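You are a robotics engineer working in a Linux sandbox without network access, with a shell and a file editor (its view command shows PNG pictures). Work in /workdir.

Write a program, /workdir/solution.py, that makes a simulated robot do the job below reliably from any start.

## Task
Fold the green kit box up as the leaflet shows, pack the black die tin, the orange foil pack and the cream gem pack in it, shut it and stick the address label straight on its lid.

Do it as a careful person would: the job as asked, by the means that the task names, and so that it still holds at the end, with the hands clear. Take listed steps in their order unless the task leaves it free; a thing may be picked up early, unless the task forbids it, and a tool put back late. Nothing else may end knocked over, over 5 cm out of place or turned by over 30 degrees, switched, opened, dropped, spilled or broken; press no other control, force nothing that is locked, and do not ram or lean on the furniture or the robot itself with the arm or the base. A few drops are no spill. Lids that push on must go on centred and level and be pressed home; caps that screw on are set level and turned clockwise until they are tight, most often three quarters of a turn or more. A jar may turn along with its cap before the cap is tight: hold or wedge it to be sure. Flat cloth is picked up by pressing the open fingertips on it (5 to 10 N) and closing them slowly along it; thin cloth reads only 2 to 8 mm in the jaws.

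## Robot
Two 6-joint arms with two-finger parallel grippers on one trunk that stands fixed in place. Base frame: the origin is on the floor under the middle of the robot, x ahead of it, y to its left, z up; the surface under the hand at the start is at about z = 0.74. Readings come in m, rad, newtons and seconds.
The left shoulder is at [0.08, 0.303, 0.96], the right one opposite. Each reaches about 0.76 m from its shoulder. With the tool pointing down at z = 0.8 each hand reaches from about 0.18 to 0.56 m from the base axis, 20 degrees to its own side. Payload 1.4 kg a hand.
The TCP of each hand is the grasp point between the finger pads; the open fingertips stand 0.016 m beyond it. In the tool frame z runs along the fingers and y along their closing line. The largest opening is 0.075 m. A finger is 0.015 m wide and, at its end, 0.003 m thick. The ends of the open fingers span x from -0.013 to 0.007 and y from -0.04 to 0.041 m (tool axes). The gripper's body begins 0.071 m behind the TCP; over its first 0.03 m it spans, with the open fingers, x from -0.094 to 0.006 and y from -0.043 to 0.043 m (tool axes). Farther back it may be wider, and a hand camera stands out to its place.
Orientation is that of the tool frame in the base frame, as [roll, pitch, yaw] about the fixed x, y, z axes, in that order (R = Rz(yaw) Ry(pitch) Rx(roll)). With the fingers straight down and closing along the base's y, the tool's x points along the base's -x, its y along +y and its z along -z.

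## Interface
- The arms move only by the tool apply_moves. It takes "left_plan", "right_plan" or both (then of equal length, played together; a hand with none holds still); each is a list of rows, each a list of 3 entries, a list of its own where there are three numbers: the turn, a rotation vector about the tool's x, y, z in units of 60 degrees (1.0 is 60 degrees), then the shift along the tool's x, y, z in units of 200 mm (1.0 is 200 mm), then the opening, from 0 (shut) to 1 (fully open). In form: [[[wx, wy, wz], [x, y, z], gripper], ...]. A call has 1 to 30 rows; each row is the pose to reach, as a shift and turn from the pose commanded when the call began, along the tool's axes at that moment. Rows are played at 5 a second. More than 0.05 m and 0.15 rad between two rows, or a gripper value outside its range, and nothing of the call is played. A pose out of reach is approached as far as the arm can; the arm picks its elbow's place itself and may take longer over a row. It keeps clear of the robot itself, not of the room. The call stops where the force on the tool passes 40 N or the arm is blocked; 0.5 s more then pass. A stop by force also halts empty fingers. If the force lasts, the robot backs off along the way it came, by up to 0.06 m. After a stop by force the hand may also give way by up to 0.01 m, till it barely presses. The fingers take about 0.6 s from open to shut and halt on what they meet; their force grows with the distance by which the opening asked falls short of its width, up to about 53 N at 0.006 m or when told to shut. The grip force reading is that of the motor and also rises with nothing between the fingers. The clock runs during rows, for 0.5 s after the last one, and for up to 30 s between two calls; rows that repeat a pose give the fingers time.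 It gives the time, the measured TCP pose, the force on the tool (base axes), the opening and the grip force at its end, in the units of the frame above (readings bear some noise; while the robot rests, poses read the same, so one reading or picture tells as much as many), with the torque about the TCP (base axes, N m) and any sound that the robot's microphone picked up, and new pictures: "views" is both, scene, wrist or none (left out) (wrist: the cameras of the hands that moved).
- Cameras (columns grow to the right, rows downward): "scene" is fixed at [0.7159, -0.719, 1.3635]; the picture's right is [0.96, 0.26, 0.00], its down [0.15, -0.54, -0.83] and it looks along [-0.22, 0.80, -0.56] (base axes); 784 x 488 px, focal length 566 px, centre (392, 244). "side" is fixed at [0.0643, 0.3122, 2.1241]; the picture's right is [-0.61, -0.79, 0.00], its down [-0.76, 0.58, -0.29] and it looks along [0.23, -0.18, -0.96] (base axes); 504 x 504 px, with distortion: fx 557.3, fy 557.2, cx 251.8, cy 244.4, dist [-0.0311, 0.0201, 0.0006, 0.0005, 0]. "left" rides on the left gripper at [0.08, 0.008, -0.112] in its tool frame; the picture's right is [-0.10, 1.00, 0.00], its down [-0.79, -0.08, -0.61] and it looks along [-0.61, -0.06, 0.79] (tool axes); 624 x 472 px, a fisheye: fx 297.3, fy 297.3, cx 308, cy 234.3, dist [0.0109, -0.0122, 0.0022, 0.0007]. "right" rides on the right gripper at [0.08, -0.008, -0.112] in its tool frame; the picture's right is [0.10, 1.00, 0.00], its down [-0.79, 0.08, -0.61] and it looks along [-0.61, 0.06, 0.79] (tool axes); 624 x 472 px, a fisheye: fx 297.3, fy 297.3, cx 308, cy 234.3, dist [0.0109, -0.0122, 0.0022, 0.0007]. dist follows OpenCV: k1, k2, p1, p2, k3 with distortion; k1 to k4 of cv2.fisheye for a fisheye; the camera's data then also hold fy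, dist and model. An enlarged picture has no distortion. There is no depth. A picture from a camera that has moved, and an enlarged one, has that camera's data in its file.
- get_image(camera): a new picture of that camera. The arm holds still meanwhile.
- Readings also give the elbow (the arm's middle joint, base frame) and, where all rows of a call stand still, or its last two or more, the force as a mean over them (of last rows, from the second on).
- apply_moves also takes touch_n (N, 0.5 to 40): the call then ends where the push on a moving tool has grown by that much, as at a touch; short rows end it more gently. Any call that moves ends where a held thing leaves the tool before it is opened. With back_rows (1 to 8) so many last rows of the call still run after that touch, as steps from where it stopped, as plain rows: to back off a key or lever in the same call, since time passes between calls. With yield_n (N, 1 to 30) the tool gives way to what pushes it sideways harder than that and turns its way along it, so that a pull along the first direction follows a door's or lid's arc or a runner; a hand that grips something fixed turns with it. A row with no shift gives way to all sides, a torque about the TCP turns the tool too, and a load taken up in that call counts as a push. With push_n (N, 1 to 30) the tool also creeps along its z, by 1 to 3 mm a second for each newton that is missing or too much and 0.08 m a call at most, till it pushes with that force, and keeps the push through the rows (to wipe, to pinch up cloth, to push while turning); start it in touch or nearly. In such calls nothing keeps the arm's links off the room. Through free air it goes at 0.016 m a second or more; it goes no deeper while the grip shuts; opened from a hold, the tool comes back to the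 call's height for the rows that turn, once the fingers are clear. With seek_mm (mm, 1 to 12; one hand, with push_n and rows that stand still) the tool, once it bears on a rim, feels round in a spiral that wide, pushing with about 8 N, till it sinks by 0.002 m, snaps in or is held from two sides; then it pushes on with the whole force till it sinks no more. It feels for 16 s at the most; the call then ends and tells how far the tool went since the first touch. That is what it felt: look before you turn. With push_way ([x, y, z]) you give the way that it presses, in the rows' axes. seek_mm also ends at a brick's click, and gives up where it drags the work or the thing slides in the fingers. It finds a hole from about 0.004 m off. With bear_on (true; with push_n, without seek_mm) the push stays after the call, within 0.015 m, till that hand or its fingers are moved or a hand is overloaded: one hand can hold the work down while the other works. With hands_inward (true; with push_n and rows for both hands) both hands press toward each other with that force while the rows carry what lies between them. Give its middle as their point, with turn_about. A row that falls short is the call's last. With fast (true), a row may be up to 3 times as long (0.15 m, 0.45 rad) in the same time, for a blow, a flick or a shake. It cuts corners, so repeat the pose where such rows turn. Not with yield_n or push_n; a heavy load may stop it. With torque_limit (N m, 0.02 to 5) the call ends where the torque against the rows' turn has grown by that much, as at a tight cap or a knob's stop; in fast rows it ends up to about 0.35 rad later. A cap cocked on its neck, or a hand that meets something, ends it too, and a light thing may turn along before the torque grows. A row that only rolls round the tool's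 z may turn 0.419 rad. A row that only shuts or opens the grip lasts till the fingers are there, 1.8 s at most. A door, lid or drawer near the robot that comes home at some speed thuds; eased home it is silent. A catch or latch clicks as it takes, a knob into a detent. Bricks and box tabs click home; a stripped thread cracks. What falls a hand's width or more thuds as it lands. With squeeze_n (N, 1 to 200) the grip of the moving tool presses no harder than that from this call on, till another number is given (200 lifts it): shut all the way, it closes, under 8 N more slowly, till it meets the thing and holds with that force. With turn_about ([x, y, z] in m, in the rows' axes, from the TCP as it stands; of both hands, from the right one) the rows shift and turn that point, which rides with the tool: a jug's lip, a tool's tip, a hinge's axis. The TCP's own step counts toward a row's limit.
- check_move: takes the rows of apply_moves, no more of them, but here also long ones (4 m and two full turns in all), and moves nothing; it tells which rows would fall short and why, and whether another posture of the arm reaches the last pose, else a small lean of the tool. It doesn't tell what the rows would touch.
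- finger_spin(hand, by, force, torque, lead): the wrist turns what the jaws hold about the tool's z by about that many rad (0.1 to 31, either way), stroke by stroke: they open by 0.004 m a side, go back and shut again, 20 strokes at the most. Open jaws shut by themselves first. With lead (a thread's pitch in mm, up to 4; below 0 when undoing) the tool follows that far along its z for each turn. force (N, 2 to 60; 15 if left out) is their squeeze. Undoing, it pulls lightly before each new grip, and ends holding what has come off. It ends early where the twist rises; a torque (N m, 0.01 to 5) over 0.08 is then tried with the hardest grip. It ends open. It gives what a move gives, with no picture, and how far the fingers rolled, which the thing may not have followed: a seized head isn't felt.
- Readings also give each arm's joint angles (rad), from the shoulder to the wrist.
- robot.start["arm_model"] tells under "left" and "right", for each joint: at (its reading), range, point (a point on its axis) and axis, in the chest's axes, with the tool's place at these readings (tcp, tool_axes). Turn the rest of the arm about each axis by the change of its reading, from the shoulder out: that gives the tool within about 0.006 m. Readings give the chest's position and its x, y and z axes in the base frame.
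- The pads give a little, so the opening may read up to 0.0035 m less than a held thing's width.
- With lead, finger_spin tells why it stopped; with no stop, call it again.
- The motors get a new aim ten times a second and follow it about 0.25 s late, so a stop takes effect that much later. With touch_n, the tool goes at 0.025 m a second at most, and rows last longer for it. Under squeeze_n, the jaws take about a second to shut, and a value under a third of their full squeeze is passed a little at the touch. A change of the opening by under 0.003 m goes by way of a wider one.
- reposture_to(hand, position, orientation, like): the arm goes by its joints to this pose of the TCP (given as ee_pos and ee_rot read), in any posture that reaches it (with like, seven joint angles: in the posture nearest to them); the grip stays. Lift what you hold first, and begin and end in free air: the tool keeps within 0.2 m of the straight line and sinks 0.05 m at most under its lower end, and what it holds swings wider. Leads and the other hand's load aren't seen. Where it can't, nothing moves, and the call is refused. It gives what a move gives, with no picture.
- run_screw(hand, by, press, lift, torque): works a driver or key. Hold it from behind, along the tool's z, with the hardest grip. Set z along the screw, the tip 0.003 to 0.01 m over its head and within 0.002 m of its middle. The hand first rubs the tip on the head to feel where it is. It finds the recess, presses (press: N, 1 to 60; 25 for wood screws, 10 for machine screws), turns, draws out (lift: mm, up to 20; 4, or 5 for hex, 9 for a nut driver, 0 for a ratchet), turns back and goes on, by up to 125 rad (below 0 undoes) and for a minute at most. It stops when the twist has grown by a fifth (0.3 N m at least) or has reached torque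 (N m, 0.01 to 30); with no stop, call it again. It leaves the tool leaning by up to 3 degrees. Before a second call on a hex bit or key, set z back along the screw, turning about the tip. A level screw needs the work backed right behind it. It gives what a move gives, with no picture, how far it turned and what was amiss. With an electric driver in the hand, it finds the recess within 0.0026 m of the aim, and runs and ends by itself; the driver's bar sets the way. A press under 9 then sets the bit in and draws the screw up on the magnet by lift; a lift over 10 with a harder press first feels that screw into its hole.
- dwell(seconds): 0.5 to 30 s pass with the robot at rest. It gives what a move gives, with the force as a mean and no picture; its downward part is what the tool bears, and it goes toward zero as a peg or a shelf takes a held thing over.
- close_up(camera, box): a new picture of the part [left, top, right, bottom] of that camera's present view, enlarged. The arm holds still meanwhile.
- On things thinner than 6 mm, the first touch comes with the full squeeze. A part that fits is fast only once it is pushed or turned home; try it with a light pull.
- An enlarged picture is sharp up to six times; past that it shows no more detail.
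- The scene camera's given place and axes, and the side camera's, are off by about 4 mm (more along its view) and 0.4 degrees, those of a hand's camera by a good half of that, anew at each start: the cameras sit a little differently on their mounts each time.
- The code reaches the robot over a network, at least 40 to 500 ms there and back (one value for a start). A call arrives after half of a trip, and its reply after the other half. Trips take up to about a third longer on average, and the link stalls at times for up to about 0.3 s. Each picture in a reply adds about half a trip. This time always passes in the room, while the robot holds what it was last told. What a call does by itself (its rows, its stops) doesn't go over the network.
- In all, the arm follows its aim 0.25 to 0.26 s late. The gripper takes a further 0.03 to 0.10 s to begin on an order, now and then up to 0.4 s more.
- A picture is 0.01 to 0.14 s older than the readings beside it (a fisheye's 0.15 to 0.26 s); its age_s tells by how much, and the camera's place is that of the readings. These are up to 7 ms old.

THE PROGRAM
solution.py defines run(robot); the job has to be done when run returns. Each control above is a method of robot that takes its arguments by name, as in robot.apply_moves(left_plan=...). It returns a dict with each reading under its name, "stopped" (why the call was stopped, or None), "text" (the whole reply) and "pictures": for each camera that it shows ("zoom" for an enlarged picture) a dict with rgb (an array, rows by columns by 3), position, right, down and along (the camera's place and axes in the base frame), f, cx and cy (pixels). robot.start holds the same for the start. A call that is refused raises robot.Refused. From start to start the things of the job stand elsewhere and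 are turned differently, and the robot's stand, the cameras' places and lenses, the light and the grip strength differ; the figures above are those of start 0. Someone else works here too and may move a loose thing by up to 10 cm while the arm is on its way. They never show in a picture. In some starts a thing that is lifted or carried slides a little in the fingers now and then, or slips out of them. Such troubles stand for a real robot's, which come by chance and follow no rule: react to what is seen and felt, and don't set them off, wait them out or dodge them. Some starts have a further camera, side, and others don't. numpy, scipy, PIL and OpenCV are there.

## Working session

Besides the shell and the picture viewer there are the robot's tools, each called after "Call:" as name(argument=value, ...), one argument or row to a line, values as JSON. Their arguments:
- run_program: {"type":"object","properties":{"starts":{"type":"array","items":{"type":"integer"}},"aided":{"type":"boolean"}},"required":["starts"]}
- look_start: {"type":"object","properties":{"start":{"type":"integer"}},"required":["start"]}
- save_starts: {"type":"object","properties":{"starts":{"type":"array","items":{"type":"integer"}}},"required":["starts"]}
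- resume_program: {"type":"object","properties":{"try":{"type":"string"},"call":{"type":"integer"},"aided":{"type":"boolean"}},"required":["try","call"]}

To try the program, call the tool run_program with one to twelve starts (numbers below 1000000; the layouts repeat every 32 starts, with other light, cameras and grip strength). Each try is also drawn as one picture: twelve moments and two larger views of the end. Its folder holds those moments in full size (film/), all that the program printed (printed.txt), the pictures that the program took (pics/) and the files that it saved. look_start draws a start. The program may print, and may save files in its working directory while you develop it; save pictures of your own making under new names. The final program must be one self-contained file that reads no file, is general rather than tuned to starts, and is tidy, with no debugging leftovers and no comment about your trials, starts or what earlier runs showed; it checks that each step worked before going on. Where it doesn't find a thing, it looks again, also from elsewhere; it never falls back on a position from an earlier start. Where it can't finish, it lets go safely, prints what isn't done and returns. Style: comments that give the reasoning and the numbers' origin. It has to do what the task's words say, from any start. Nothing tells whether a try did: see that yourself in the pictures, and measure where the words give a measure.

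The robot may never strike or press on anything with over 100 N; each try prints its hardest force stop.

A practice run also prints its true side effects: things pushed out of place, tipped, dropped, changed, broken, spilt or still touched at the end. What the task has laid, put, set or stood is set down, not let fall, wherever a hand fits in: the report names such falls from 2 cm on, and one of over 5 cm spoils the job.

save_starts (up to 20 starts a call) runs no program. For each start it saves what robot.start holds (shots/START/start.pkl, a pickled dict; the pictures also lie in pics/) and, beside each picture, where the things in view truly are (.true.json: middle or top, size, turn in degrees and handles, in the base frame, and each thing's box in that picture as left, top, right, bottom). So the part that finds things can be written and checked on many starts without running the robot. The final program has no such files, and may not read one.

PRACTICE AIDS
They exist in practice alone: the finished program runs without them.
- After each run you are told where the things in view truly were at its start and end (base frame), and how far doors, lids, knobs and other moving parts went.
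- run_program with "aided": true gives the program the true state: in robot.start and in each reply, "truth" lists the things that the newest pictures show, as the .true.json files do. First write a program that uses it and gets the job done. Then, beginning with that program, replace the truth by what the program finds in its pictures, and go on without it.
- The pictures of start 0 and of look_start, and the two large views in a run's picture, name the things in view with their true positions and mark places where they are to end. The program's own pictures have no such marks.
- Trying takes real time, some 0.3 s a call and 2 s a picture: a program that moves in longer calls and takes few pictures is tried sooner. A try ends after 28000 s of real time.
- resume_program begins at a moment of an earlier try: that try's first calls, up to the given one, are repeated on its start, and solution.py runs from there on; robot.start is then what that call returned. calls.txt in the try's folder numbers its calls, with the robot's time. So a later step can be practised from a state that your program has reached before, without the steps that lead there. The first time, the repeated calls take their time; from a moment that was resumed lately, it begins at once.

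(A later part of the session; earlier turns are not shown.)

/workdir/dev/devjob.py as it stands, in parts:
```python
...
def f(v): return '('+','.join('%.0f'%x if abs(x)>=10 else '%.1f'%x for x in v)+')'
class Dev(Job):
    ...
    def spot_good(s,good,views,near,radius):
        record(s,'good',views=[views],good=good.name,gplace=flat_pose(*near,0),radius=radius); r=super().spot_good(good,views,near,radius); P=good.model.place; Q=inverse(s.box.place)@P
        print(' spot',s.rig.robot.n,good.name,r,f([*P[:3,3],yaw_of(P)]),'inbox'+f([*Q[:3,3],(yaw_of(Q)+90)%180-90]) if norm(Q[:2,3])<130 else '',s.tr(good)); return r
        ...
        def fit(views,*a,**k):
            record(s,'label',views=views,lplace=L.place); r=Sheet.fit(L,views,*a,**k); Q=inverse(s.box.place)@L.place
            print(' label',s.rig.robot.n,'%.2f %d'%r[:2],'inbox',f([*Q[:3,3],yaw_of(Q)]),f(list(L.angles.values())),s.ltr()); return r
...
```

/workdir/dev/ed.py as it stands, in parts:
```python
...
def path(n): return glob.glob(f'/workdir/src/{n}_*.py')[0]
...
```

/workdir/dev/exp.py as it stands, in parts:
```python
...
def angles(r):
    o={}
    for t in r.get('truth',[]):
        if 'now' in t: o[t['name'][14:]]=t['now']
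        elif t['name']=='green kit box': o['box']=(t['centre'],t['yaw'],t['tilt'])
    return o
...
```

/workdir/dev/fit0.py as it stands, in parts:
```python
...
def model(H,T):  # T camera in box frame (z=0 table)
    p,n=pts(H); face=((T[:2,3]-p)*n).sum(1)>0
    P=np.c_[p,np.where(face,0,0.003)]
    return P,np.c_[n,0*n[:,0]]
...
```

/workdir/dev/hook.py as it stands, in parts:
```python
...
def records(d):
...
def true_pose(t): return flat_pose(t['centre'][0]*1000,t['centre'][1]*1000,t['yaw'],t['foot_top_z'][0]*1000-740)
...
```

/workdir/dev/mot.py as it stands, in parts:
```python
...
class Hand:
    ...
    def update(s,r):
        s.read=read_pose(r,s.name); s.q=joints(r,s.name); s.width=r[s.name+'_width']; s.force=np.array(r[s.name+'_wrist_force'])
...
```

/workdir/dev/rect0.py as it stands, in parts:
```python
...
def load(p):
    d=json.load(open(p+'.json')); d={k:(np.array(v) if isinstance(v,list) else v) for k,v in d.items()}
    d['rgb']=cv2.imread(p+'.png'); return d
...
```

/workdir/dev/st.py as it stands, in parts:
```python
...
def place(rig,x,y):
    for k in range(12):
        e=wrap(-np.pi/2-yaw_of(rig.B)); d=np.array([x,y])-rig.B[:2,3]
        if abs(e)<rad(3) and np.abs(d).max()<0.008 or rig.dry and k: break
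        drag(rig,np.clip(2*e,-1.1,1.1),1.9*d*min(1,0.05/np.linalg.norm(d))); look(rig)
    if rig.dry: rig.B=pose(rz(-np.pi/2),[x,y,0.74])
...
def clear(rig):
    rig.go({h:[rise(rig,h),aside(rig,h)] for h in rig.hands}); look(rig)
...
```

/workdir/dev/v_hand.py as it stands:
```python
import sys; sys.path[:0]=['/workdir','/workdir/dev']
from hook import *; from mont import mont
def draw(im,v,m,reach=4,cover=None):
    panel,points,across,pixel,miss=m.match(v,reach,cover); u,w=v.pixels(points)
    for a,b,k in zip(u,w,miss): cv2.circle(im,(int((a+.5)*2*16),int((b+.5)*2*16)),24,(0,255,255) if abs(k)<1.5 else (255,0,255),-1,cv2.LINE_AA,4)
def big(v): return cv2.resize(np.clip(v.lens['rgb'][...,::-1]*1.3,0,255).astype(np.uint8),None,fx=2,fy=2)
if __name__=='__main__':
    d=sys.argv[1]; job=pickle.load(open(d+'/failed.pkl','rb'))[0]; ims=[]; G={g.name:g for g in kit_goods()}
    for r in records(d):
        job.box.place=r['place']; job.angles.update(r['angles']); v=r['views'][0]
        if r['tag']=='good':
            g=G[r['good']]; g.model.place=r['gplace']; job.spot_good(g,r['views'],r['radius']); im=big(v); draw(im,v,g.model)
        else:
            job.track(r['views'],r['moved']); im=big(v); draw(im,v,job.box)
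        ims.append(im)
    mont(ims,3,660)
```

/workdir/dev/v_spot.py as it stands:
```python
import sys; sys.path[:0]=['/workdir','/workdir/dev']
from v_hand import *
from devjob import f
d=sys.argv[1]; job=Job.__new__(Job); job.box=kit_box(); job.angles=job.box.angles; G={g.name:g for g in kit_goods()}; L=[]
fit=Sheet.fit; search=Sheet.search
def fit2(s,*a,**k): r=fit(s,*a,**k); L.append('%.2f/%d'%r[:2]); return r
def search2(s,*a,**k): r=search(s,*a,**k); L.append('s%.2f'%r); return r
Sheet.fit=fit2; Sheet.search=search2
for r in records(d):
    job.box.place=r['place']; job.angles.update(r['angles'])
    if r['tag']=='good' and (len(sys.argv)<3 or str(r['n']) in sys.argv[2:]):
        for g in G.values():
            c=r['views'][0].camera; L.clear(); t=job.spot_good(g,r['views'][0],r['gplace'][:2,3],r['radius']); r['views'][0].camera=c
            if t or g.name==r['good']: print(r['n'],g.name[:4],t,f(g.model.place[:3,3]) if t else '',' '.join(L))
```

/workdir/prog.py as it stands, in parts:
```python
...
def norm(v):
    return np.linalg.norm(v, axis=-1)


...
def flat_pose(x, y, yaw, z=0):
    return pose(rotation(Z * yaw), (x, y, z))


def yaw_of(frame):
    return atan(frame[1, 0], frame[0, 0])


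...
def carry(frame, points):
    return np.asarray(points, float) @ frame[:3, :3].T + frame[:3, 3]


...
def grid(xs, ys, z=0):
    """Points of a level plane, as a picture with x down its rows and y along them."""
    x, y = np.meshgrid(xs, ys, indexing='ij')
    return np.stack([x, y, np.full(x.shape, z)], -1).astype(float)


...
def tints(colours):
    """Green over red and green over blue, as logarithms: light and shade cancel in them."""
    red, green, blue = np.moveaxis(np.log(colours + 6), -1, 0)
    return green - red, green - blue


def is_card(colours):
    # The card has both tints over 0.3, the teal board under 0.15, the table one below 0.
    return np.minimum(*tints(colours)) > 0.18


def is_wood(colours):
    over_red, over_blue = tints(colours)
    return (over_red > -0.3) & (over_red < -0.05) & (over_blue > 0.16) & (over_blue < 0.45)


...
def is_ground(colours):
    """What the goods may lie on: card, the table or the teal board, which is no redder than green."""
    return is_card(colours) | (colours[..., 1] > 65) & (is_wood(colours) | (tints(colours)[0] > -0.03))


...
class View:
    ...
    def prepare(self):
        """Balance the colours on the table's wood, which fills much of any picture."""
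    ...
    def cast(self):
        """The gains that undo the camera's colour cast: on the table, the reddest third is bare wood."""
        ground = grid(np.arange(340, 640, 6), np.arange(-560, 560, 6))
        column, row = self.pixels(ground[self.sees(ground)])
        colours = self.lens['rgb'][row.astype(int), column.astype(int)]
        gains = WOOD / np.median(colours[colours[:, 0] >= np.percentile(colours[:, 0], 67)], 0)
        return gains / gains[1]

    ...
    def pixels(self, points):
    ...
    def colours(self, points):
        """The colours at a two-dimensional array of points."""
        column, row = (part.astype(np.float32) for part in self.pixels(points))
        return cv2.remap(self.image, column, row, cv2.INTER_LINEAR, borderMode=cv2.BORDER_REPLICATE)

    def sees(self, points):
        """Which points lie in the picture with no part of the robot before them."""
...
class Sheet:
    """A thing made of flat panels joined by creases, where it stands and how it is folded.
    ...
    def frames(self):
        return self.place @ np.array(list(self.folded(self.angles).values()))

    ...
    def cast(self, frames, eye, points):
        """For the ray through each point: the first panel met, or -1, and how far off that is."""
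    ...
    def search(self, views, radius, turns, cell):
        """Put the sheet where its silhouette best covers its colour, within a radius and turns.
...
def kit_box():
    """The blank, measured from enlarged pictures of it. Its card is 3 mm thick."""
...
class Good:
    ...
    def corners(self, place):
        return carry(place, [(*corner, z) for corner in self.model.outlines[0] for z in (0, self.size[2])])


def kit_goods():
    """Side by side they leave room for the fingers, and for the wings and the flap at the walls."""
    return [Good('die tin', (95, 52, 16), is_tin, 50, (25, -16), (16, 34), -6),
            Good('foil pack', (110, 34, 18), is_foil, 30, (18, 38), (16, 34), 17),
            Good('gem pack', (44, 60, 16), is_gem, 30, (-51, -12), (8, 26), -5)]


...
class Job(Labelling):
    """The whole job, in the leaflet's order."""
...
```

```bash
cd /workdir; for d in runs/098_start33 runs/098_start42 runs/098_start39 runs/098_start12 runs/098_start16; do echo $d; python3 dev/v_spot.py $d; done 2>&1 | cut -c1-150
```

```text
runs/098_start33
379 die  True (510,454,9.0) s0.61 0.89/32 0.08/3 s0.60 0.97/37 0.81/17 0.97/37
379 foil True (417,475,9.0) s0.79 1.00/54 0.09/5 s0.84 1.00/54 0.02/1 0.98/53
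382 die  True (510,453,9.0) s0.72 0.77/43 0.04/2 s0.75 0.77/43 0.04/2 0.84/47
382 foil True (417,475,9.0) s0.61 0.89/48 0.00/0 s0.68 1.00/54 0.06/3 1.00/54
400 die  True (380,-6.2,3.0) s0.59 0.80/45 0.18/8 s0.59 0.54/30 0.18/8 0.64/36
403 foil True (418,475,9.0) s0.79 1.00/54 0.00/0 s0.83 1.00/54 0.02/1 1.00/54
406 foil True (417,476,9.0) s0.77 0.80/43 0.00/0 s0.85 0.96/52 0.04/2 0.96/52
424 die  True (371,-7.5,3.0) s0.57 0.66/37 0.08/4 s0.57 0.45/25 0.32/14 0.43/24
424 foil True (434,1.6,3.0) s0.70 0.76/41 0.12/5 s0.64 0.63/34 0.19/7 0.69/37
427 gem  False  s0.25 0.00/0 0.00/0 s0.25 0.00/0 0.00/0
430 gem  False  s0.28 0.84/32 0.39/15 s0.38 0.29/11 0.24/8
433 gem  True (329,495,9.0) s0.61 1.00/38 0.42/16 s0.65 0.50/19 0.37/14 0.97/37
436 gem  False  s0.15 0.00/0 0.00/0 s0.26 0.00/0 0.00/0
439 gem  False  s0.18 0.00/0 0.00/0 s0.39 0.26/10 0.24/9
442 gem  True (330,496,9.0) s0.35 1.00/32 0.50/16 s0.36 0.47/15 0.44/14 0.97/31
445 gem  False  s0.15 0.00/0 0.00/0 s0.25 0.00/0 0.00/0
448 gem  False  s0.18 0.00/0 0.00/0 s0.40 0.26/10 0.24/9
451 gem  False  s0.25 0.00/0 0.00/0 s0.25 0.00/0 0.00/0
454 gem  False  s0.14 0.00/0 0.00/0 s0.40 0.29/11 0.23/8
457 gem  True (329,495,9.0) s0.61 0.97/37 0.42/16 s0.64 0.47/18 0.42/16 0.97/37
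460 gem  False  s0.16 0.00/0 0.00/0 s0.26 0.00/0 0.00/0
463 gem  False  s0.18 0.00/0 0.00/0 s0.38 0.26/10 0.21/8
466 gem  False  s0.26 0.00/0 0.00/0 s0.26 0.00/0 0.00/0
469 gem  False  s0.14 0.00/0 0.00/0 s0.38 0.29/11 0.24/8
472 gem  True (329,494,9.0) s0.69 1.00/38 0.42/16 s0.73 0.74/28 0.42/16 1.00/38
475 gem  False  s0.16 0.00/0 0.00/0 s0.25 0.00/0 0.00/0
478 gem  False  s0.18 0.00/0 0.00/0 s0.38 0.29/11 0.21/8
481 gem  True (330,496,9.0) s0.27 1.00/34 0.47/16 s0.27 0.38/13 0.44/15 0.71/24
498 die  True (373,-7.4,3.0) s0.55 0.64/36 0.08/4 s0.53 0.43/24 0.25/13 0.46/26
498 foil True (438,-5.3,3.0) s0.69 0.67/36 0.12/5 s0.58 0.56/30 0.08/3 0.67/36
498 gem  True (386,71,3.0) s0.54 1.00/25 0.70/16 s0.48 0.96/24 0.70/16 1.00/25
runs/098_start42
318 die  False  s0.47 0.32/18 0.12/6 s0.46 0.52/29 0.13/7
318 foil True (369,485,9.0) s0.75 1.00/54 0.00/0 s0.77 0.76/41 0.13/7 1.00/54
318 gem  True (450,443,9.0) s0.68 0.68/26 0.46/16 s0.66 0.74/28 0.42/16 0.50/19
321 die  True (285,529,9.0) s0.33 0.36/20 0.79/44 s0.46 1.00/56 0.23/13 1.00/56
321 foil True (371,486,9.0) s0.71 0.50/27 0.00/0 s0.74 0.63/34 0.02/1 0.67/36
324 die  True (284,531,9.0) s0.77 0.80/45 0.05/3 s0.78 0.68/38 0.05/3 0.64/36
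324 foil True (368,486,9.0) s0.56 0.89/48 0.02/1 s0.60 0.51/27 0.09/5 0.85/46
342 die  True (373,-13,3.0) s0.71 0.88/49 0.08/4 s0.72 0.89/50 0.20/10 0.73/41
345 foil True (369,486,9.0) s0.74 1.00/54 0.00/0 s0.79 0.81/44 0.04/2 1.00/54
345 gem  True (450,445,9.0) s0.81 0.84/32 0.43/16 s0.78 0.74/28 0.34/13 0.82/31
348 foil True (368,486,9.0) s0.68 0.81/44 0.00/0 s0.75 0.69/37 0.07/4 0.87/47
348 gem  True (448,444,9.0) s0.76 0.95/36 0.37/14 s0.79 0.39/15 0.37/14 0.95/36
366 die  True (369,-15,3.0) s0.69 0.89/50 0.29/15 s0.65 0.89/50 0.09/4 0.71/40
366 foil True (425,2.0,3.0) s0.81 0.65/35 0.08/3 s0.72 0.61/33 0.05/2 0.72/39
369 gem  True (449,445,9.0) s0.84 0.74/28 0.43/16 s0.80 0.82/31 0.39/15 0.53/20
372 gem  False  s0.16 1.00/38 0.42/16 s0.26 0.00/0 0.00/0
375 gem  True (449,446,9.0) s0.81 0.74/28 0.42/16 s0.75 0.68/26 0.42/16 0.87/33
378 gem  True (449,443,9.0) s0.26 0.97/37 0.39/15 s0.25 0.00/0 0.00/0 0.97/37
395 die  True (371,-14,3.0) s0.73 0.82/46 0.07/3 s0.70 0.86/48 0.38/17 0.64/36
395 foil True (427,-3.1,3.0) s0.76 0.65/35 0.00/0 s0.64 0.61/33 0.12/4 0.69/37
395 gem  True (375,70,3.0) s0.57 0.96/24 0.73/16 s0.54 0.92/23 0.73/16 0.96/24
runs/098_start39
278 die  True (466,600,9.0) s0.65 0.50/28 0.16/9 s0.59 1.00/56 0.27/15 1.00/56
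278 foil True (459,504,9.0) s0.56 1.00/54 0.00/0 s0.64 1.00/54 0.04/2 1.00/54
278 gem  True (454,412,9.0) s0.86 0.63/24 0.42/16 s0.88 0.50/19 0.42/16 0.63/24
281 die  True (469,595,9.0) s0.77 0.59/33 0.09/5 s0.67 0.62/35 0.18/10 0.61/34
281 foil True (460,500,9.0) s0.52 0.81/44 0.02/1 s0.53 0.59/32 0.04/2 0.81/44
298 die  False  s0.53 0.00/0 0.02/1 s0.53 0.48/27 0.20/9
303 die  False  s0.51 0.00/0 0.00/0 s0.53 0.30/17 0.33/12
308 die  False  s0.53 0.00/0 0.00/0 s0.54 0.36/20 0.07/4
311 die  False  s0.56 0.36/20 0.14/8 s0.56 0.43/24 0.14/8
311 foil True (458,504,9.0) s0.60 1.00/54 0.00/0 s0.64 1.00/54 0.02/1 1.00/54
311 gem  True (454,412,9.0) s0.90 0.66/25 0.42/16 s0.90 0.58/22 0.42/16 0.66/25
314 die  False  s0.16 0.18/4 0.18/5 s0.51 0.41/18 0.34/10
314 foil True (461,506,9.0) s0.21 0.15/8 0.52/28 s0.32 0.94/51 0.13/7 0.94/49
317 die  False  s0.31 0.36/20 0.21/12 s0.40 0.39/22 0.00/0
317 foil True (459,504,9.0) s0.33 0.85/46 0.13/7 s0.55 0.98/53 0.13/7 0.94/51
320 die  False  s0.47 0.38/16 0.02/1 s0.54 0.32/18 0.07/4
320 foil True (460,504,9.0) s0.27 0.81/43 0.02/1 s0.33 0.83/44 0.02/1 0.87/47
320 gem  True (456,414,9.0) s0.79 0.71/27 0.45/17 s0.83 0.63/24 0.42/16 0.92/35
323 die  False  s0.46 0.30/15 0.18/10 s0.51 0.29/16 0.16/9
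323 foil True (460,502,9.0) s0.74 0.89/48 0.00/0 s0.81 1.00/54 0.04/2 1.00/54
323 gem  True (455,411,9.0) s0.87 0.87/33 0.42/16 s0.88 0.84/32 0.42/16 0.89/34
326 die  False  s0.61 0.38/21 0.29/16 s0.61 0.38/21 0.20/11
326 gem  True (456,414,9.0) s0.82 0.82/31 0.45/17 s0.86 0.74/28 0.18/7 0.87/33
329 die  False  s0.32 0.75/18 0.00/0 s0.48 0.11/6 0.11/6
329 foil True (461,503,9.0) s0.47 1.00/41 0.00/0 s0.49 0.98/40 0.02/1 0.98/40
329 gem  True (456,413,9.0) s0.47 1.00/21 0.30/6 s0.47 0.90/19 0.26/5 0.86/19
332 die  False  s0.58 0.39/22 0.34/19 s0.59 0.27/15 0.23/13
332 foil True (459,502,9.0) s0.69 0.80/43 0.00/0 s0.77 0.91/49 0.02/1 0.98/53
332 gem  True (454,411,9.0) s0.82 0.42/16 0.37/14 s0.83 0.55/21 0.39/15 0.50/19
337 die  True (369,-2.3,3.0) s0.47 0.77/43 0.06/3 s0.48 0.25/14 0.26/11 0.61/34
340 foil True (459,504,9.0) s0.60 1.00/54 0.00/0 s0.66 1.00/54 0.02/1 1.00/54
340 gem  True (454,413,9.0) s0.87 0.71/27 0.42/16 s0.86 0.61/23 0.42/16 0.66/25
343 foil True (460,501,9.0) s0.73 0.72/39 0.00/0 s0.60 0.56/30 0.09/5 0.52/28
343 gem  True (455,411,9.0) s0.62 0.84/32 0.34/13 s0.73 0.45/17 0.29/11 0.84/32
360 die  True (359,-5.7,3.0) s0.54 0.70/39 0.21/10 s0.54 0.36/20 0.11/5 0.48/27
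360 foil True (420,2.3,3.0) s0.69 0.59/32 0.08/3 s0.64 0.41/22 0.15/6 0.59/32
363 gem  True (454,413,9.0) s0.86 0.82/31 0.42/16 s0.87 0.58/22 0.42/16 0.63/24
366 gem  True (453,415,9.0) s0.88 0.92/35 0.24/9 s0.88 0.87/33 0.45/17 0.89/34
384 die  True (360,-5.3,3.0) s0.53 0.68/38 0.19/8 s0.52 0.34/19 0.28/12 0.45/25
384 foil True (421,2.5,3.0) s0.75 0.76/41 0.11/4 s0.60 0.37/20 0.14/5 0.57/31
384 gem  True (371,76,3.0) s0.44 0.92/23 0.68/15 s0.40 0.92/23 0.68/15 0.92/23
runs/098_start12
298 die  True (520,473,9.0) s0.52 0.68/19 0.00/0 s0.51 0.83/30 0.42/10 0.89/33
298 foil True (433,434,9.0) s0.84 0.94/51 0.00/0 s0.84 0.93/50 0.08/4 1.00/54
298 gem  True (351,397,9.0) s0.63 0.75/18 0.71/15 s0.60 0.75/18 0.71/15 0.75/18
301 die  True (482,457,9.0) s0.63 0.80/41 0.04/2 s0.53 0.60/31 0.07/4 0.56/28
301 foil True (432,434,9.0) s0.61 0.54/29 0.00/0 s0.58 0.91/49 0.07/4 0.91/49
304 die  True (482,459,9.0) s0.68 0.89/50 0.05/3 s0.59 0.70/39 0.07/4 0.73/41
304 foil True (432,435,9.0) s0.70 0.92/44 0.06/3 s0.63 0.83/40 0.07/4 0.92/44
322 die  True (376,-3.7,3.0) s0.61 0.80/45 0.18/8 s0.61 0.57/32 0.22/10 0.70/39
325 foil True (432,436,9.0) s0.84 0.96/52 0.00/0 s0.84 0.89/48 0.02/1 1.00/54
325 gem  True (351,398,9.0) s0.59 0.78/18 0.71/15 s0.57 0.78/18 0.71/15 0.78/18
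328 foil True (432,434,9.0) s0.73 0.69/37 0.00/0 s0.81 0.81/44 0.02/1 0.70/38
328 gem  True (350,397,9.0) s0.80 0.74/28 0.13/5 s0.89 0.50/19 0.37/14 0.76/29
346 die  True (371,1.6,3.0) s0.60 0.77/43 0.18/9 s0.61 0.64/36 0.31/16 0.46/26
346 foil True (430,-1.1,3.0) s0.73 0.65/35 0.07/3 s0.63 0.43/23 0.11/4 0.59/32
349 gem  True (351,398,9.0) s0.61 0.78/18 0.71/15 s0.60 0.75/18 0.71/15 0.78/18
352 gem  True (351,397,9.0) s0.86 0.74/28 0.45/17 s0.82 0.58/22 0.42/16 0.63/24
369 die  True (371,2.4,3.0) s0.55 0.71/40 0.04/2 s0.53 0.43/24 0.13/6 0.54/30
369 foil True (431,-1.5,3.0) s0.72 0.61/33 0.00/0 s0.51 0.30/16 0.11/4 0.50/27
369 gem  False  s0.31 0.56/15 0.46/12 s0.25 0.21/6 0.11/3
374 die  True (373,2.0,3.0) s0.50 0.98/45 0.07/3 s0.49 0.76/35 0.23/13 0.77/34
374 foil True (430,3.0,3.0) s0.57 0.68/28 0.12/5 s0.45 0.24/10 0.06/2 0.66/27
374 gem  False  s0.22 0.05/2 0.04/1 s0.20 0.21/8 0.22/6
379 foil True (431,4.5,3.0) s0.71 0.56/30 0.21/6 s0.48 0.43/23 0.03/1 0.63/34
379 gem  False  s0.55 0.48/13 0.53/20 s0.53 0.37/10 0.37/10
382 gem  False  s0.25 0.00/0 0.00/0 s0.25 0.00/0 0.00/0
385 gem  False  s0.17 0.00/0 0.00/0 s0.41 0.32/12 0.28/8
388 gem  False  s0.18 0.00/0 0.00/0 s0.35 0.32/12 0.21/8
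391 gem  False  s0.16 0.00/0 0.00/0 s0.44 0.23/8 0.21/7
394 gem  False  s0.15 0.00/0 0.00/0 s0.32 0.07/2 0.07/2
397 gem  False  s0.17 0.00/0 0.00/0 s0.25 0.00/0 0.00/0
400 gem  False  s0.16 0.00/0 0.00/0 s0.42 0.16/6 0.13/5
403 gem  False  s0.17 0.00/0 0.00/0 s0.42 0.30/10 0.25/8
408 foil True (430,3.2,3.0) s0.71 0.59/32 0.00/0 s0.55 0.26/14 0.14/5 0.50/27
408 gem  False  s0.43 0.24/7 0.52/13 s0.40 0.14/4 0.21/5
413 die  True (373,2.6,3.0) s0.50 1.00/45 0.05/2 s0.50 0.67/30 0.08/4 0.77/33
413 foil True (430,3.2,3.0) s0.55 0.78/31 0.00/0 s0.42 0.33/13 0.06/2 0.78/31
413 gem  False  s0.24 0.37/11 0.20/5 s0.21 0.39/15 0.22/6
418 foil True (431,-5.3,3.0) s0.66 0.56/30 0.08/3 s0.53 0.37/20 0.11/4 0.50/27
418 gem  False  s0.46 0.52/14 0.46/11 s0.44 0.41/11 0.32/8
runs/098_start16
361 die  True (293,608,9.0) s0.67 0.43/24 0.54/21 s0.63 0.41/23 0.15/7 0.51/20
361 foil True (397,541,9.0) s0.75 0.85/46 0.00/0 s0.81 0.80/43 0.06/3 0.83/45
361 gem  True (469,484,9.0) s0.87 0.76/29 0.34/13 s0.82 0.55/21 0.37/14 0.74/28
364 die  True (322,600,9.0) s0.81 0.68/38 0.07/4 s0.80 0.88/49 0.02/1 0.89/50
367 die  True (327,606,9.0) s0.79 0.68/38 0.02/1 s0.76 0.62/35 0.05/3 0.52/29
367 foil True (398,539,9.0) s0.60 0.87/47 0.02/1 s0.61 0.59/32 0.07/4 0.87/47
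384 die  True (386,-1.7,3.0) s0.73 0.89/50 0.07/3 s0.72 0.84/47 0.32/16 0.77/43
387 foil True (397,541,9.0) s0.74 0.91/49 0.00/0 s0.79 0.87/47 0.02/1 0.91/49
387 gem  True (468,484,9.0) s0.83 0.87/33 0.34/13 s0.79 0.55/21 0.37/14 0.82/31
390 foil True (397,540,9.0) s0.68 0.85/46 0.00/0 s0.73 0.61/33 0.09/5 0.61/33
390 gem  True (468,484,9.0) s0.56 0.87/33 0.42/16 s0.63 0.32/12 0.34/13 0.89/34
407 die  True (382,-2.0,3.0) s0.64 0.91/51 0.33/17 s0.60 0.88/49 0.15/7 0.61/34
407 foil True (436,-2.6,3.0) s0.78 0.56/30 0.09/3 s0.70 0.74/40 0.13/5 0.67/36
410 gem  True (468,485,9.0) s0.82 0.87/33 0.42/16 s0.76 0.50/19 0.47/18 0.84/32
413 gem  True (466,486,9.0) s0.76 1.00/38 0.42/16 s0.77 0.66/25 0.42/16 0.76/29
431 die  True (384,3.6,3.0) s0.62 0.82/46 0.07/3 s0.55 0.80/45 0.09/4 0.70/39
431 foil True (437,-7.1,3.0) s0.83 0.80/43 0.06/2 s0.67 0.59/32 0.12/4 0.67/36
431 gem  False  s0.41 0.13/5 0.21/6 s0.37 0.26/10 0.08/3
436 die  True (382,4.3,3.0) s0.60 0.96/44 0.20/9 s0.54 0.91/42 0.06/3 0.73/32
436 foil True (437,-5.9,3.0) s0.69 0.77/34 0.11/4 s0.57 0.53/23 0.15/6 0.75/33
436 gem  False  s0.16 0.00/0 0.00/0 s0.16 0.00/0 0.00/0
441 die  True (382,35,3.0) s0.70 0.64/36 0.04/2 s0.61 0.64/36 0.09/4 0.68/38
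441 foil True (437,-12,3.0) s0.80 0.80/43 0.21/7 s0.63 0.78/42 0.06/2 0.80/43
441 gem  False  s0.61 0.59/16 0.46/11 s0.57 0.48/13 0.38/10
444 gem  False  s0.12 0.00/0 0.00/0 s0.26 0.00/0 0.00/0
447 gem  False  s0.00 0.00/0 0.00/0 s0.25 0.00/0 0.00/0
450 gem  False  s0.26 0.00/0 0.00/0 s0.37 0.29/11 0.21/8
453 gem  False  s0.11 0.00/0 0.00/0 s0.36 0.21/8 0.24/9
456 gem  False  s0.16 0.00/0 0.00/0 s0.32 0.00/0 0.03/1
459 gem  False  s0.09 0.53/8 0.61/11 s0.26 0.00/0 0.00/0
462 gem  False  s0.15 0.00/0 0.00/0 s0.29 0.06/2 0.03/1
465 gem  False  s0.16 0.00/0 0.00/0 s0.44 0.29/10 0.31/8
470 die  True (383,4.4,3.0) s0.63 0.82/46 0.07/3 s0.57 0.57/32 0.09/4 0.73/41
470 foil True (437,-2.2,3.0) s0.80 0.50/27 0.12/4 s0.69 0.63/34 0.08/3 0.65/35
470 gem  False  s0.36 0.41/11 0.48/12 s0.35 0.13/5 0.06/2
475 die  True (382,4.8,3.0) s0.56 0.85/40 0.00/0 s0.53 0.72/33 0.04/2 0.61/27
475 foil True (437,-2.1,3.0) s0.64 0.82/36 0.05/2 s0.50 0.44/19 0.12/5 0.80/35
475 gem  False  s0.16 0.00/0 0.00/0 s0.21 0.00/0 0.00/0
480 die  True (382,34,3.0) s0.68 0.52/29 0.08/4 s0.59 0.61/33 0.05/3 0.57/30
480 foil True (437,-12,3.0) s0.73 0.63/34 0.21/7 s0.62 0.63/34 0.06/2 0.63/34
480 gem  False  s0.50 0.59/16 0.50/12 s0.42 0.41/11 0.12/3
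```

```bash
cd /workdir; cat dev/v_hand.py dev/pic.py; grep -h "in_hand\| lay \|spot " runs/098_start12/log.txt | cut -c1-170
```

```text
import sys; sys.path[:0]=['/workdir','/workdir/dev']
from hook import *; from mont import mont
def draw(im,v,m,reach=4,cover=None):
    panel,points,across,pixel,miss=m.match(v,reach,cover); u,w=v.pixels(points)
    for a,b,k in zip(u,w,miss): cv2.circle(im,(int((a+.5)*2*16),int((b+.5)*2*16)),24,(0,255,255) if abs(k)<1.5 else (255,0,255),-1,cv2.LINE_AA,4)
def big(v): return cv2.resize(np.clip(v.lens['rgb'][...,::-1]*1.3,0,255).astype(np.uint8),None,fx=2,fy=2)
if __name__=='__main__':
    d=sys.argv[1]; job=pickle.load(open(d+'/failed.pkl','rb'))[0]; ims=[]; G={g.name:g for g in kit_goods()}
    for r in records(d):
        job.box.place=r['place']; job.angles.update(r['angles']); v=r['views'][0]
        if r['tag']=='good':
            g=G[r['good']]; g.model.place=r['gplace']; job.spot_good(g,r['views'],r['radius']); im=big(v); draw(im,v,g.model)
        else:
            job.track(r['views'],r['moved']); im=big(v); draw(im,v,job.box)
        ims.append(im)
    mont(ims,3,660)
"""pic.py run:call[:cams] ... -> /tmp/a.png, the views of the look that ended at that call"""
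import sys; sys.path[:0]=['/workdir','/workdir/dev']
from hook import *
ims=[]
for a in sys.argv[1:]:
    run,n,*c=a.split(':'); ns=[int(x) for x in n.split(',')]
    for r in records('/workdir/runs/'+run):
        if r['n'] in ns:
            for v in r['views']:
                k=v.arm.name[0] if v.arm else 's'
                if not c or k in c[0]:
                    im=cv2.resize(v.lens['rgb'][...,::-1],(624,472)); cv2.putText(im,f"{run[-7:]} {r['n']} {k}",(5,20),0,.6,(0,255,255),2); ims.append(im)
            if r['n']==max(ns): break
cols=2 if len(ims)<5 else 3
while len(ims)%cols: ims.append(ims[0]*0)
im=np.vstack([np.hstack(ims[i:i+cols]) for i in range(0,len(ims),cols)])
cv2.imwrite('/tmp/a.png',im if cols==2 else cv2.resize(im,None,fx=.8,fy=.8,interpolation=cv2.INTER_AREA))
 spot 298 die tin True (520,473,9.0,118)  err (2.6,-4.7,0.0) -1.5
 spot 301 die tin True (482,457,9.0,116)  err (0.0,-0.8,-0.0) 0.2
 spot 304 die tin True (482,459,9.0,115)  err (0.3,0.8,0.0) -0.7
  . 307 lay L (-441,88,38) e(-0.1,-1.8,-4.7) r0 F(-0,2,-4) w51.3
 in_hand 309 (0.0,-2.3,-0.0,3.9,0.0,-1.2) (0.0,0.0,0.0,0.0,0.0,0.0) pitch 16 err (-1.4,6.1,0.5) -0.5
  . 311 lay L (29,-10,99) e(0,-1.3,0.4) r0 F(-2,-3,-1) w51.3
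 in_hand 313 (0.1,-0.6,0.0,4.2,-0.1,-0.1) (0.0,0.0,0.0,0.0,0.0,0.0) pitch 16 err (-5.7,-15,1.1) -0.5
  . 314 lay L (29,-15,24) e(-2.9,-1.8,-0.4) r0 F(-4,-5,1) w51.3
  . 315 lay L (29,-15,13) e(-1.7,-0.4,0.8) r0 F(-2,-3,2) w51.3
  . 316 lay L (29,-15,13) e(-1.4,-0.7,0.2) r0 F(-2,-3,2) w57.4
  . 317 lay L (29,-10,109) e(0.2,0.6,-3.9) r0 F(-1,-0,-3) w57.4
 spot 322 die tin True (376,-3.7,3.0,90) inbox(21,-16,3.0,-1.4) err (-4.5,-9.7,-0.0) -1.5
 spot 325 foil pack True (432,436,9.0,114)  err (1.0,-2.4,0.0) -0.8
 spot 328 foil pack True (432,434,9.0,114)  err (1.1,-3.8,0.0) -1.3
  . 331 lay L (-415,47,38) e(0.6,0.8,-1.9) r0 F(-0,0,-2) w32.7
 in_hand 333 (-0.1,-0.0,-0.1,-0.1,0.3,0.6) (-0.1,-0.0,-0.1,-0.1,0.3,0.6) pitch 16 err (2.9,-3.7,1.0) -1.4
  . 335 lay L (23,-10,98) e(-0.2,1.8,-0.1) r0 F(-3,-3,-1) w32.7
 in_hand 337 (-0.1,0.3,-0.1,-0.6,0.2,0.6) (-0.1,0.3,-0.1,-0.6,0.2,0.6) pitch 16 err (-4.4,-3.9,1.3) -1.6
  . 338 lay L (24,36,24) e(-0.5,1.5,0) r1 F(-1,1,1) w32.7
  . 339 lay L (24,36,13) e(-0.1,-0.3,1.6) r0 F(-1,-0,2) w32.7
  . 340 lay L (24,36,13) e(0.5,0.7,1.5) r0 F(-0,1,2) w38.6
  . 341 lay L (24,-10,107) e(0.5,-0.2,-1.1) r0 F(-0,1,-3) w38.6
 spot 346 foil pack True (430,-1.1,3.0,91) inbox(19,35,3.0,0.4) err (-5.5,-9.1,-0.0) -0.6
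 spot 349 gem pack True (351,398,9.0,20)  err (1.9,-2.3,-0.0) -0.5
 spot 352 gem pack True (351,397,9.0,20)  err (2.3,-2.5,0.0) -1.0
  . 355 lay L (-381,-36,39) e(2.3,-1.2,-1.8) r0 F(0,1,-2) w58.3
 in_hand 357 (-0.1,1.8,-0.0,-0.3,0.2,-0.3) (-0.1,1.8,-0.0,-0.3,0.2,-0.3) pitch 10 err (3.2,-4.2,0.4) -1.4
  . 358 lay L (-46,-10,98) e(1.9,1.3,2.8) r0 F(-3,-3,0) w58.3
 in_hand 360 (-0.0,-3.2,-0.0,1.2,0.0,-0.5) (-0.0,-3.2,-0.0,1.2,0.0,-0.5) pitch 7 err (-4.4,-5.1,-0.7) -1.1
  . 361 lay L (-47,-12,24) e(1.6,0.3,2.6) r0 F(-2,-4,1) w58.3
  . 362 lay L (-47,-12,13) e(0.8,0.2,9.7) r0 F(1,-1,19) w58.3
  . 363 lay L (-47,-12,13) e(1.9,0.1,12) r0 F(0,0,1) w65.4
  . 364 lay L (-47,-10,109) e(0.7,1.4,-1) r0 F(2,3,-0) w65.4
 spot 369 gem pack False (381,67,3.0,-89) inbox(-51,-13,3.0,-0.0) err (-3.1,-8.5,-8.0) -0.9
 spot 374 gem pack False (381,67,3.0,-89) inbox(-51,-13,3.0,-0.0) err (-3.1,-8.5,-8.0) -0.9
 spot 379 gem pack False (381,67,3.0,-89) inbox(-51,-13,3.0,0.1) err (-3.1,-8.5,-8.0) -0.9
 spot 382 gem pack False (381,67,3.0,-89) inbox(-51,-13,3.0,0.1) err (-3.1,-8.5,-8.0) -0.9
 spot 385 gem pack False (381,67,3.0,-89) inbox(-51,-13,3.0,0.1) err (-3.1,-8.5,-8.0) -0.9
 spot 388 gem pack False (381,67,3.0,-89) inbox(-51,-13,3.0,0.1) err (-3.1,-8.5,-8.0) -0.9
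 spot 391 gem pack False (381,67,3.0,-89) inbox(-51,-13,3.0,0.1) err (-3.1,-8.5,-8.0) -0.9
 spot 394 gem pack False (381,67,3.0,-89) inbox(-51,-13,3.0,0.1) err (-3.1,-8.5,-8.0) -0.9
 spot 397 gem pack False (381,67,3.0,-89) inbox(-51,-13,3.0,0.1) err (-3.1,-8.5,-8.0) -0.9
 spot 400 gem pack False (381,67,3.0,-89) inbox(-51,-13,3.0,0.1) err (-3.1,-8.5,-8.0) -0.9
 spot 403 gem pack False (381,67,3.0,-89) inbox(-51,-13,3.0,0.1) err (-3.1,-8.5,-8.0) -0.9
 spot 408 gem pack False (381,67,3.0,-89) inbox(-51,-12,3.0,-0.0) err (-3.1,-8.5,-8.0) -0.9
 spot 413 gem pack False (381,67,3.0,-89) inbox(-51,-13,3.0,0.0) err (-3.1,-8.5,-8.0) -0.9
 spot 418 gem pack False (381,67,3.0,-89) inbox(-51,-13,3.0,0.0) err (-3.1,-8.5,-8.0) -0.9
```

```bash
cd /workdir; cat > dev/v_col.py <<'EOF'
"""v_col.py run:call ... : picture and colour classes"""
import sys; sys.path[:0]=['/workdir','/workdir/dev']
from hook import *
ims=[]
for a in sys.argv[1:]:
    run,n=a.split(':'); ns=[int(x) for x in n.split(',')]
    for r in records('/workdir/runs/'+run):
        if r['n'] in ns and r['tag']=='good':
            v=r['views'][0]; im=np.clip(v.image,0,255).astype(np.uint8); c=np.zeros_like(im); I=v.image
            c[is_ground(I)]=(0,90,90); c[is_card(I)]=(0,160,0); c[is_wood(I)]=(150,110,60)
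            t={'gem pack':is_gem,'die tin':is_tin,'foil pack':is_foil}[r['good']]; c[t(I)]=(255,255,255)
            k=[k for k in r['truth'] if k.endswith(r['good'])][0]; P=np.array(r['truth'][k]['centre'])*1000-Z*740; x,y=v.pixels(P); x=int(np.clip(x,130,494)); y=int(np.clip(y,110,362))
            crop=lambda i: i[y-110:y+110,x-130:x+130,::-1]
            ims.append(np.vstack([crop(im),crop(c)])); print(a,r['n'],I[y-3:y+4,x-3:x+4].reshape(-1,3).mean(0),np.round(tints(I[y-3:y+4,x-3:x+4].reshape(-1,3).mean(0)),2).tolist())
        if r['n']>=max(ns): break
cv2.imwrite('/tmp/a.png',np.hstack(ims))
EOF
python3 dev/v_col.py 098_start33:436,439 098_start42:372 098_start39:298,303 098_start42:318
```

```text
098_start33:436,439 436 [218.6 196.6 161.8] [-0.10000000149011612, 0.1899999976158142]
098_start33:436,439 439 [142.5 151.3 133.5] [0.05999999865889549, 0.11999999731779099]
098_start42:372 372 [137.3  98.5  81.7] [-0.3199999928474426, 0.17000000178813934]
098_start39:298,303 298 [82.8 69.2 59.7] [-0.17000000178813934, 0.12999999523162842]
098_start42:318 318 [137.1 114.1  82.4] [-0.18000000715255737, 0.3100000023841858]
```

View /tmp/a.png

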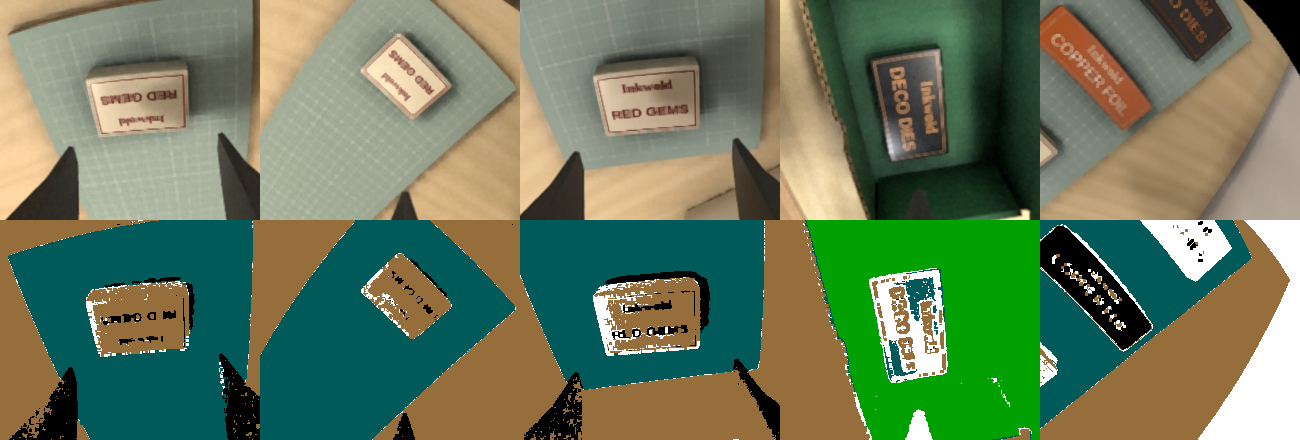

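```bash
cd /workdir; cat > dev/mk_goods.py <<'EOF'
import sys,glob; sys.path[:0]=['/workdir','/workdir/dev']
from hook import *
os.makedirs('/tmp/goods',exist_ok=True)
for d in sorted(glob.glob('runs/09[78]_*')+glob.glob('runs/099_*')+glob.glob('runs/1[0-9][0-9]_*')):
    out='/tmp/goods/'+os.path.basename(d)+'.pkl'
    if os.path.exists(out) or not os.path.exists(d+'/rec.pkl'): continue
    L=[]; seen=set()
    with open(d+'/rec.pkl','rb') as f:
        while True:
            try: r=pickle.load(f)
            except EOFError: break
            if r['tag']=='good':
                key=tuple((r['views'][0].camera[:3,3]/8).round())+tuple(int(t['centre'][1]*50) for k,t in r['truth'].items() if k.endswith(('tin','pack')))
                if key not in seen: L.append(r); seen.add(key)
    pickle.dump(L,open(out,'wb')); print(d,len(L))
EOF
python3 dev/mk_goods.py
cat > dev/b_goods.py <<'EOF'
"""benchmark of spot_good on recorded views"""
import sys,glob; sys.path[:0]=['/workdir','/workdir/dev']
from hook import *
from devjob import f
from multiprocessing import Pool
cv2.setNumThreads(1)
L=[]; fit=Sheet.fit; search=Sheet.search
def fit2(s,*a,**k): r=fit(s,*a,**k); L.append('%.2f/%d'%r[:2]); return r
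def search2(s,*a,**k): r=search(s,*a,**k); L.append('s%.2f'%r); return r
def one(p):
    job=Job.__new__(Job); job.box=kit_box(); job.angles=job.box.angles; out=[]
    for r in pickle.load(open(p,'rb')):
        job.box.place=r['place']; job.angles.update(r['angles']); v=r['views'][0]
        v.lens['rgb']=cv2.imdecode(v.png,1); v.arm=r['arms'][0]; v.prepare(); cam=v.camera
        for g in kit_goods():
            t=[t for k,t in r['truth'].items() if k.endswith(g.name)][0]; P=true_pose(t)
            if 'gem' in g.name: P=P@flat_pose(0,0,90)
            C=g.corners(P); inbox=norm(P[:2,3]-job.box.place[:2,3])<100
            vis=v.sees(C[1::2]).all() and (not inbox or (job.box.cast(job.box.frames(),v.eye,C[1::2])[1]>norm(C[1::2]-v.eye)-5).all()) and norm(P[:2,3]-r['gplace'][:2,3])<r['radius']
            if g.name!=r['good'] and not vis and r['n']%2: continue
            L.clear(); v.camera=cam; ok=job.spot_good(g,v,r['gplace'][:2,3],r['radius']); Q=g.model.place
            e=np.r_[Q[:3,3]-P[:3,3],(yaw_of(Q)-yaw_of(P)+90)%180-90]
            out.append(dict(run=p[11:-4],n=r['n'],good=g.name,vis=bool(vis),inbox=inbox,ok=ok,e=e,log=' '.join(L),own=g.name==r['good'],tilt=t.get('tilt',0),dist=norm(P[:3,3]-v.eye)))
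    return out
if __name__=='__main__':
    Sheet.fit=fit2; Sheet.search=search2
    R=sum(Pool(2).map(one,sorted(glob.glob('/tmp/goods/*.pkl')),1),[]); pickle.dump(R,open('/tmp/b_goods.pkl','wb'))
    for g in('die tin','foil pack','gem pack'):
        for ib in(False,True):
            S=[r for r in R if r['good']==g and r['inbox']==ib]; V=[r for r in S if r['vis']]
            bad=[r for r in S if r['ok'] and (norm(r['e'][:2])>25 or abs(r['e'][3])>8)]
            print(g,'box' if ib else 'out','visible',len(V),'found',sum(r['ok'] for r in V),'| part',len(S)-len(V),'found',sum(r['ok'] for r in S if not r['vis']),'| wrong',len(bad))
            for r in bad[:6]: print('   WRONG',r['run'],r['n'],f(r['e']),r['log'])
            if len(sys.argv)>1:
                for r in [r for r in V if not r['ok']][:int(sys.argv[1])]: print('   miss',r['run'],r['n'],'own' if r['own'] else '',r['tilt'],round(r['dist']),r['log'])
EOF
time python3 dev/b_goods.py
```

```text
runs/097_start1 0
runs/097_start10 7
runs/097_start13 7
runs/097_start15 0
runs/097_start16 0
runs/097_start2 9
runs/097_start35 14
runs/097_start5 0
runs/097_start6 11
runs/097_start7 0
runs/097_start8 0
runs/097_start9 0
runs/098_start11 9
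runs/098_start12 23
runs/098_start14 10
runs/098_start15 14
runs/098_start16 21
runs/098_start17 9
runs/098_start19 10
runs/098_start33 13
runs/098_start39 20
runs/098_start41 12
runs/098_start42 12
runs/098_start5 10
die tin out visible 26 found 26 | part 25 found 6 | wrong 1
   WRONG 098_start16 361 (-20,1.9,0.0,88) s0.67 0.43/24 0.54/21 s0.63 0.41/23 0.15/7 0.51/20
die tin box visible 49 found 44 | part 61 found 4 | wrong 1
   WRONG 097_start2 330 (-12,462,6.0,-61) s0.41 0.70/19 0.00/0 s0.41 0.93/25 0.04/1 0.89/24
foil pack out visible 48 found 48 | part 34 found 16 | wrong 0
foil pack box visible 33 found 33 | part 35 found 5 | wrong 0
gem pack out visible 68 found 62 | part 60 found 10 | wrong 1
   WRONG 098_start15 292 (-187,-48,-0.0,8.4) s0.66 0.50/19 0.47/18 s0.67 0.53/20 0.47/18 0.58/22
gem pack box visible 5 found 5 | part 35 found 7 | wrong 0
real	0m42.276s
user	1m21.931s
sys	0m0.556s
```

```bash
cd /workdir; cat > /tmp/cs.py <<'EOF'
import sys,glob; sys.path[:0]=['/workdir','/workdir/dev']
from hook import *
np.set_printoptions(precision=2)
S={}
for p in sorted(glob.glob('/tmp/goods/*.pkl')):
    for r in pickle.load(open(p,'rb')):
        v=r['views'][0]; v.lens['rgb']=cv2.imdecode(v.png,1); v.arm=r['arms'][0]; v.prepare()
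        for g in kit_goods():
            t=[t for k,t in r['truth'].items() if k.endswith(g.name)][0]; P=true_pose(t)
            if 'gem' in g.name: P=P@flat_pose(0,0,90)
            C=g.corners(P); inbox=norm(P[:2,3]-r['place'][:2,3])<100
            if not v.sees(C[1::2]).all() or inbox and g.name!=r['good']: continue
            G=carry(P,grid(np.linspace(-.3,.3,12)*g.size[0],np.linspace(-.25,.25,8)*g.size[1],g.size[2])); c=v.colours(G).reshape(-1,3)
            S.setdefault((g.name,inbox),[]).append(np.c_[np.array(tints(c)).T,c[:,1]])
            if not inbox and g.name=='foil pack':
                G=carry(P,grid(np.linspace(-.3,.3,12)*g.size[0],[-32,32],0)); c=v.colours(G).reshape(-1,3); S.setdefault('board',[]).append(np.c_[np.array(tints(c)).T,c[:,1]])
for k,L in S.items():
    A=np.vstack(L); M=np.array([np.median(a,0) for a in L]); print(k,len(L))
    for j,n in enumerate(('g/r','g/b','G')): print('   ',n,np.percentile(A[:,j],[2,10,50,90,98]),'medians',np.percentile(M[:,j],[0,10,50,90,100]))
EOF
python3 /tmp/cs.py
```

```text
('gem pack', np.False_) 87
    g/r [-0.37 -0.26 -0.1  -0.06  0.07] medians [-0.14 -0.12 -0.1  -0.08 -0.06]
    g/b [0.07 0.1  0.14 0.17 0.19] medians [0.1  0.12 0.14 0.16 0.19]
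    G [ 91.61 125.53 189.44 238.   256.63] medians [118.45 152.9  196.81 235.91 251.06]
('foil pack', np.False_) 51
    g/r [-0.73 -0.66 -0.43 -0.18  0.06] medians [-0.62 -0.54 -0.45 -0.32 -0.03]
    g/b [0.07 0.12 0.31 0.63 0.9 ] medians [0.08 0.21 0.33 0.46 0.55]
    G [ 76.69  84.97 120.28 179.74 210.01] medians [ 81.79  91.83 115.96 160.36 185.73]
board 51
    g/r [-0.58 -0.09  0.06  0.08  0.09] medians [-0.23 -0.15  0.06  0.07  0.08]
    g/b [0.04 0.05 0.08 0.12 0.48] medians [0.04 0.06 0.08 0.16 0.24]
    G [ 48.32  80.73 136.66 171.33 185.84] medians [ 92.78 108.75 133.99 156.68 164.56]
('die tin', np.False_) 29
    g/r [-0.47 -0.38 -0.21 -0.07  0.06] medians [-0.34 -0.3  -0.19 -0.12 -0.07]
    g/b [-0.06  0.03  0.15  0.38  0.52] medians [0.05 0.07 0.15 0.23 0.29]
    G [ 16.4   27.96  53.98 105.12 163.5 ] medians [ 30.14  43.11  53.68  63.99 163.12]
('die tin', np.True_) 18
    g/r [-0.37 -0.32 -0.15  0.    0.03] medians [-0.3  -0.24 -0.14 -0.08 -0.07]
    g/b [-0.06 -0.04  0.1   0.3   0.38] medians [0.02 0.03 0.07 0.19 0.25]
    G [ 20.    44.47  73.31 119.86 143.02] medians [ 38.5   53.92  72.87  91.76 101.62]
('foil pack', np.True_) 15
    g/r [-0.68 -0.62 -0.38 -0.2  -0.1 ] medians [-0.5  -0.49 -0.37 -0.31 -0.26]
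    g/b [0.11 0.15 0.28 0.6  0.84] medians [0.19 0.2  0.26 0.37 0.55]
    G [  5.92  41.87 113.52 181.9  220.51] medians [ 45.25  65.7  114.02 153.46 175.39]
('gem pack', np.True_) 12
    g/r [-0.24 -0.14 -0.04  0.43  0.45] medians [-0.07 -0.07 -0.04  0.42  0.42]
    g/b [0.06 0.09 0.13 0.51 0.53] medians [0.09 0.11 0.13 0.49 0.52]
    G [ 53.13  56.2  179.55 269.64 286.74] medians [ 56.67  57.32 200.13 256.77 275.11]
```

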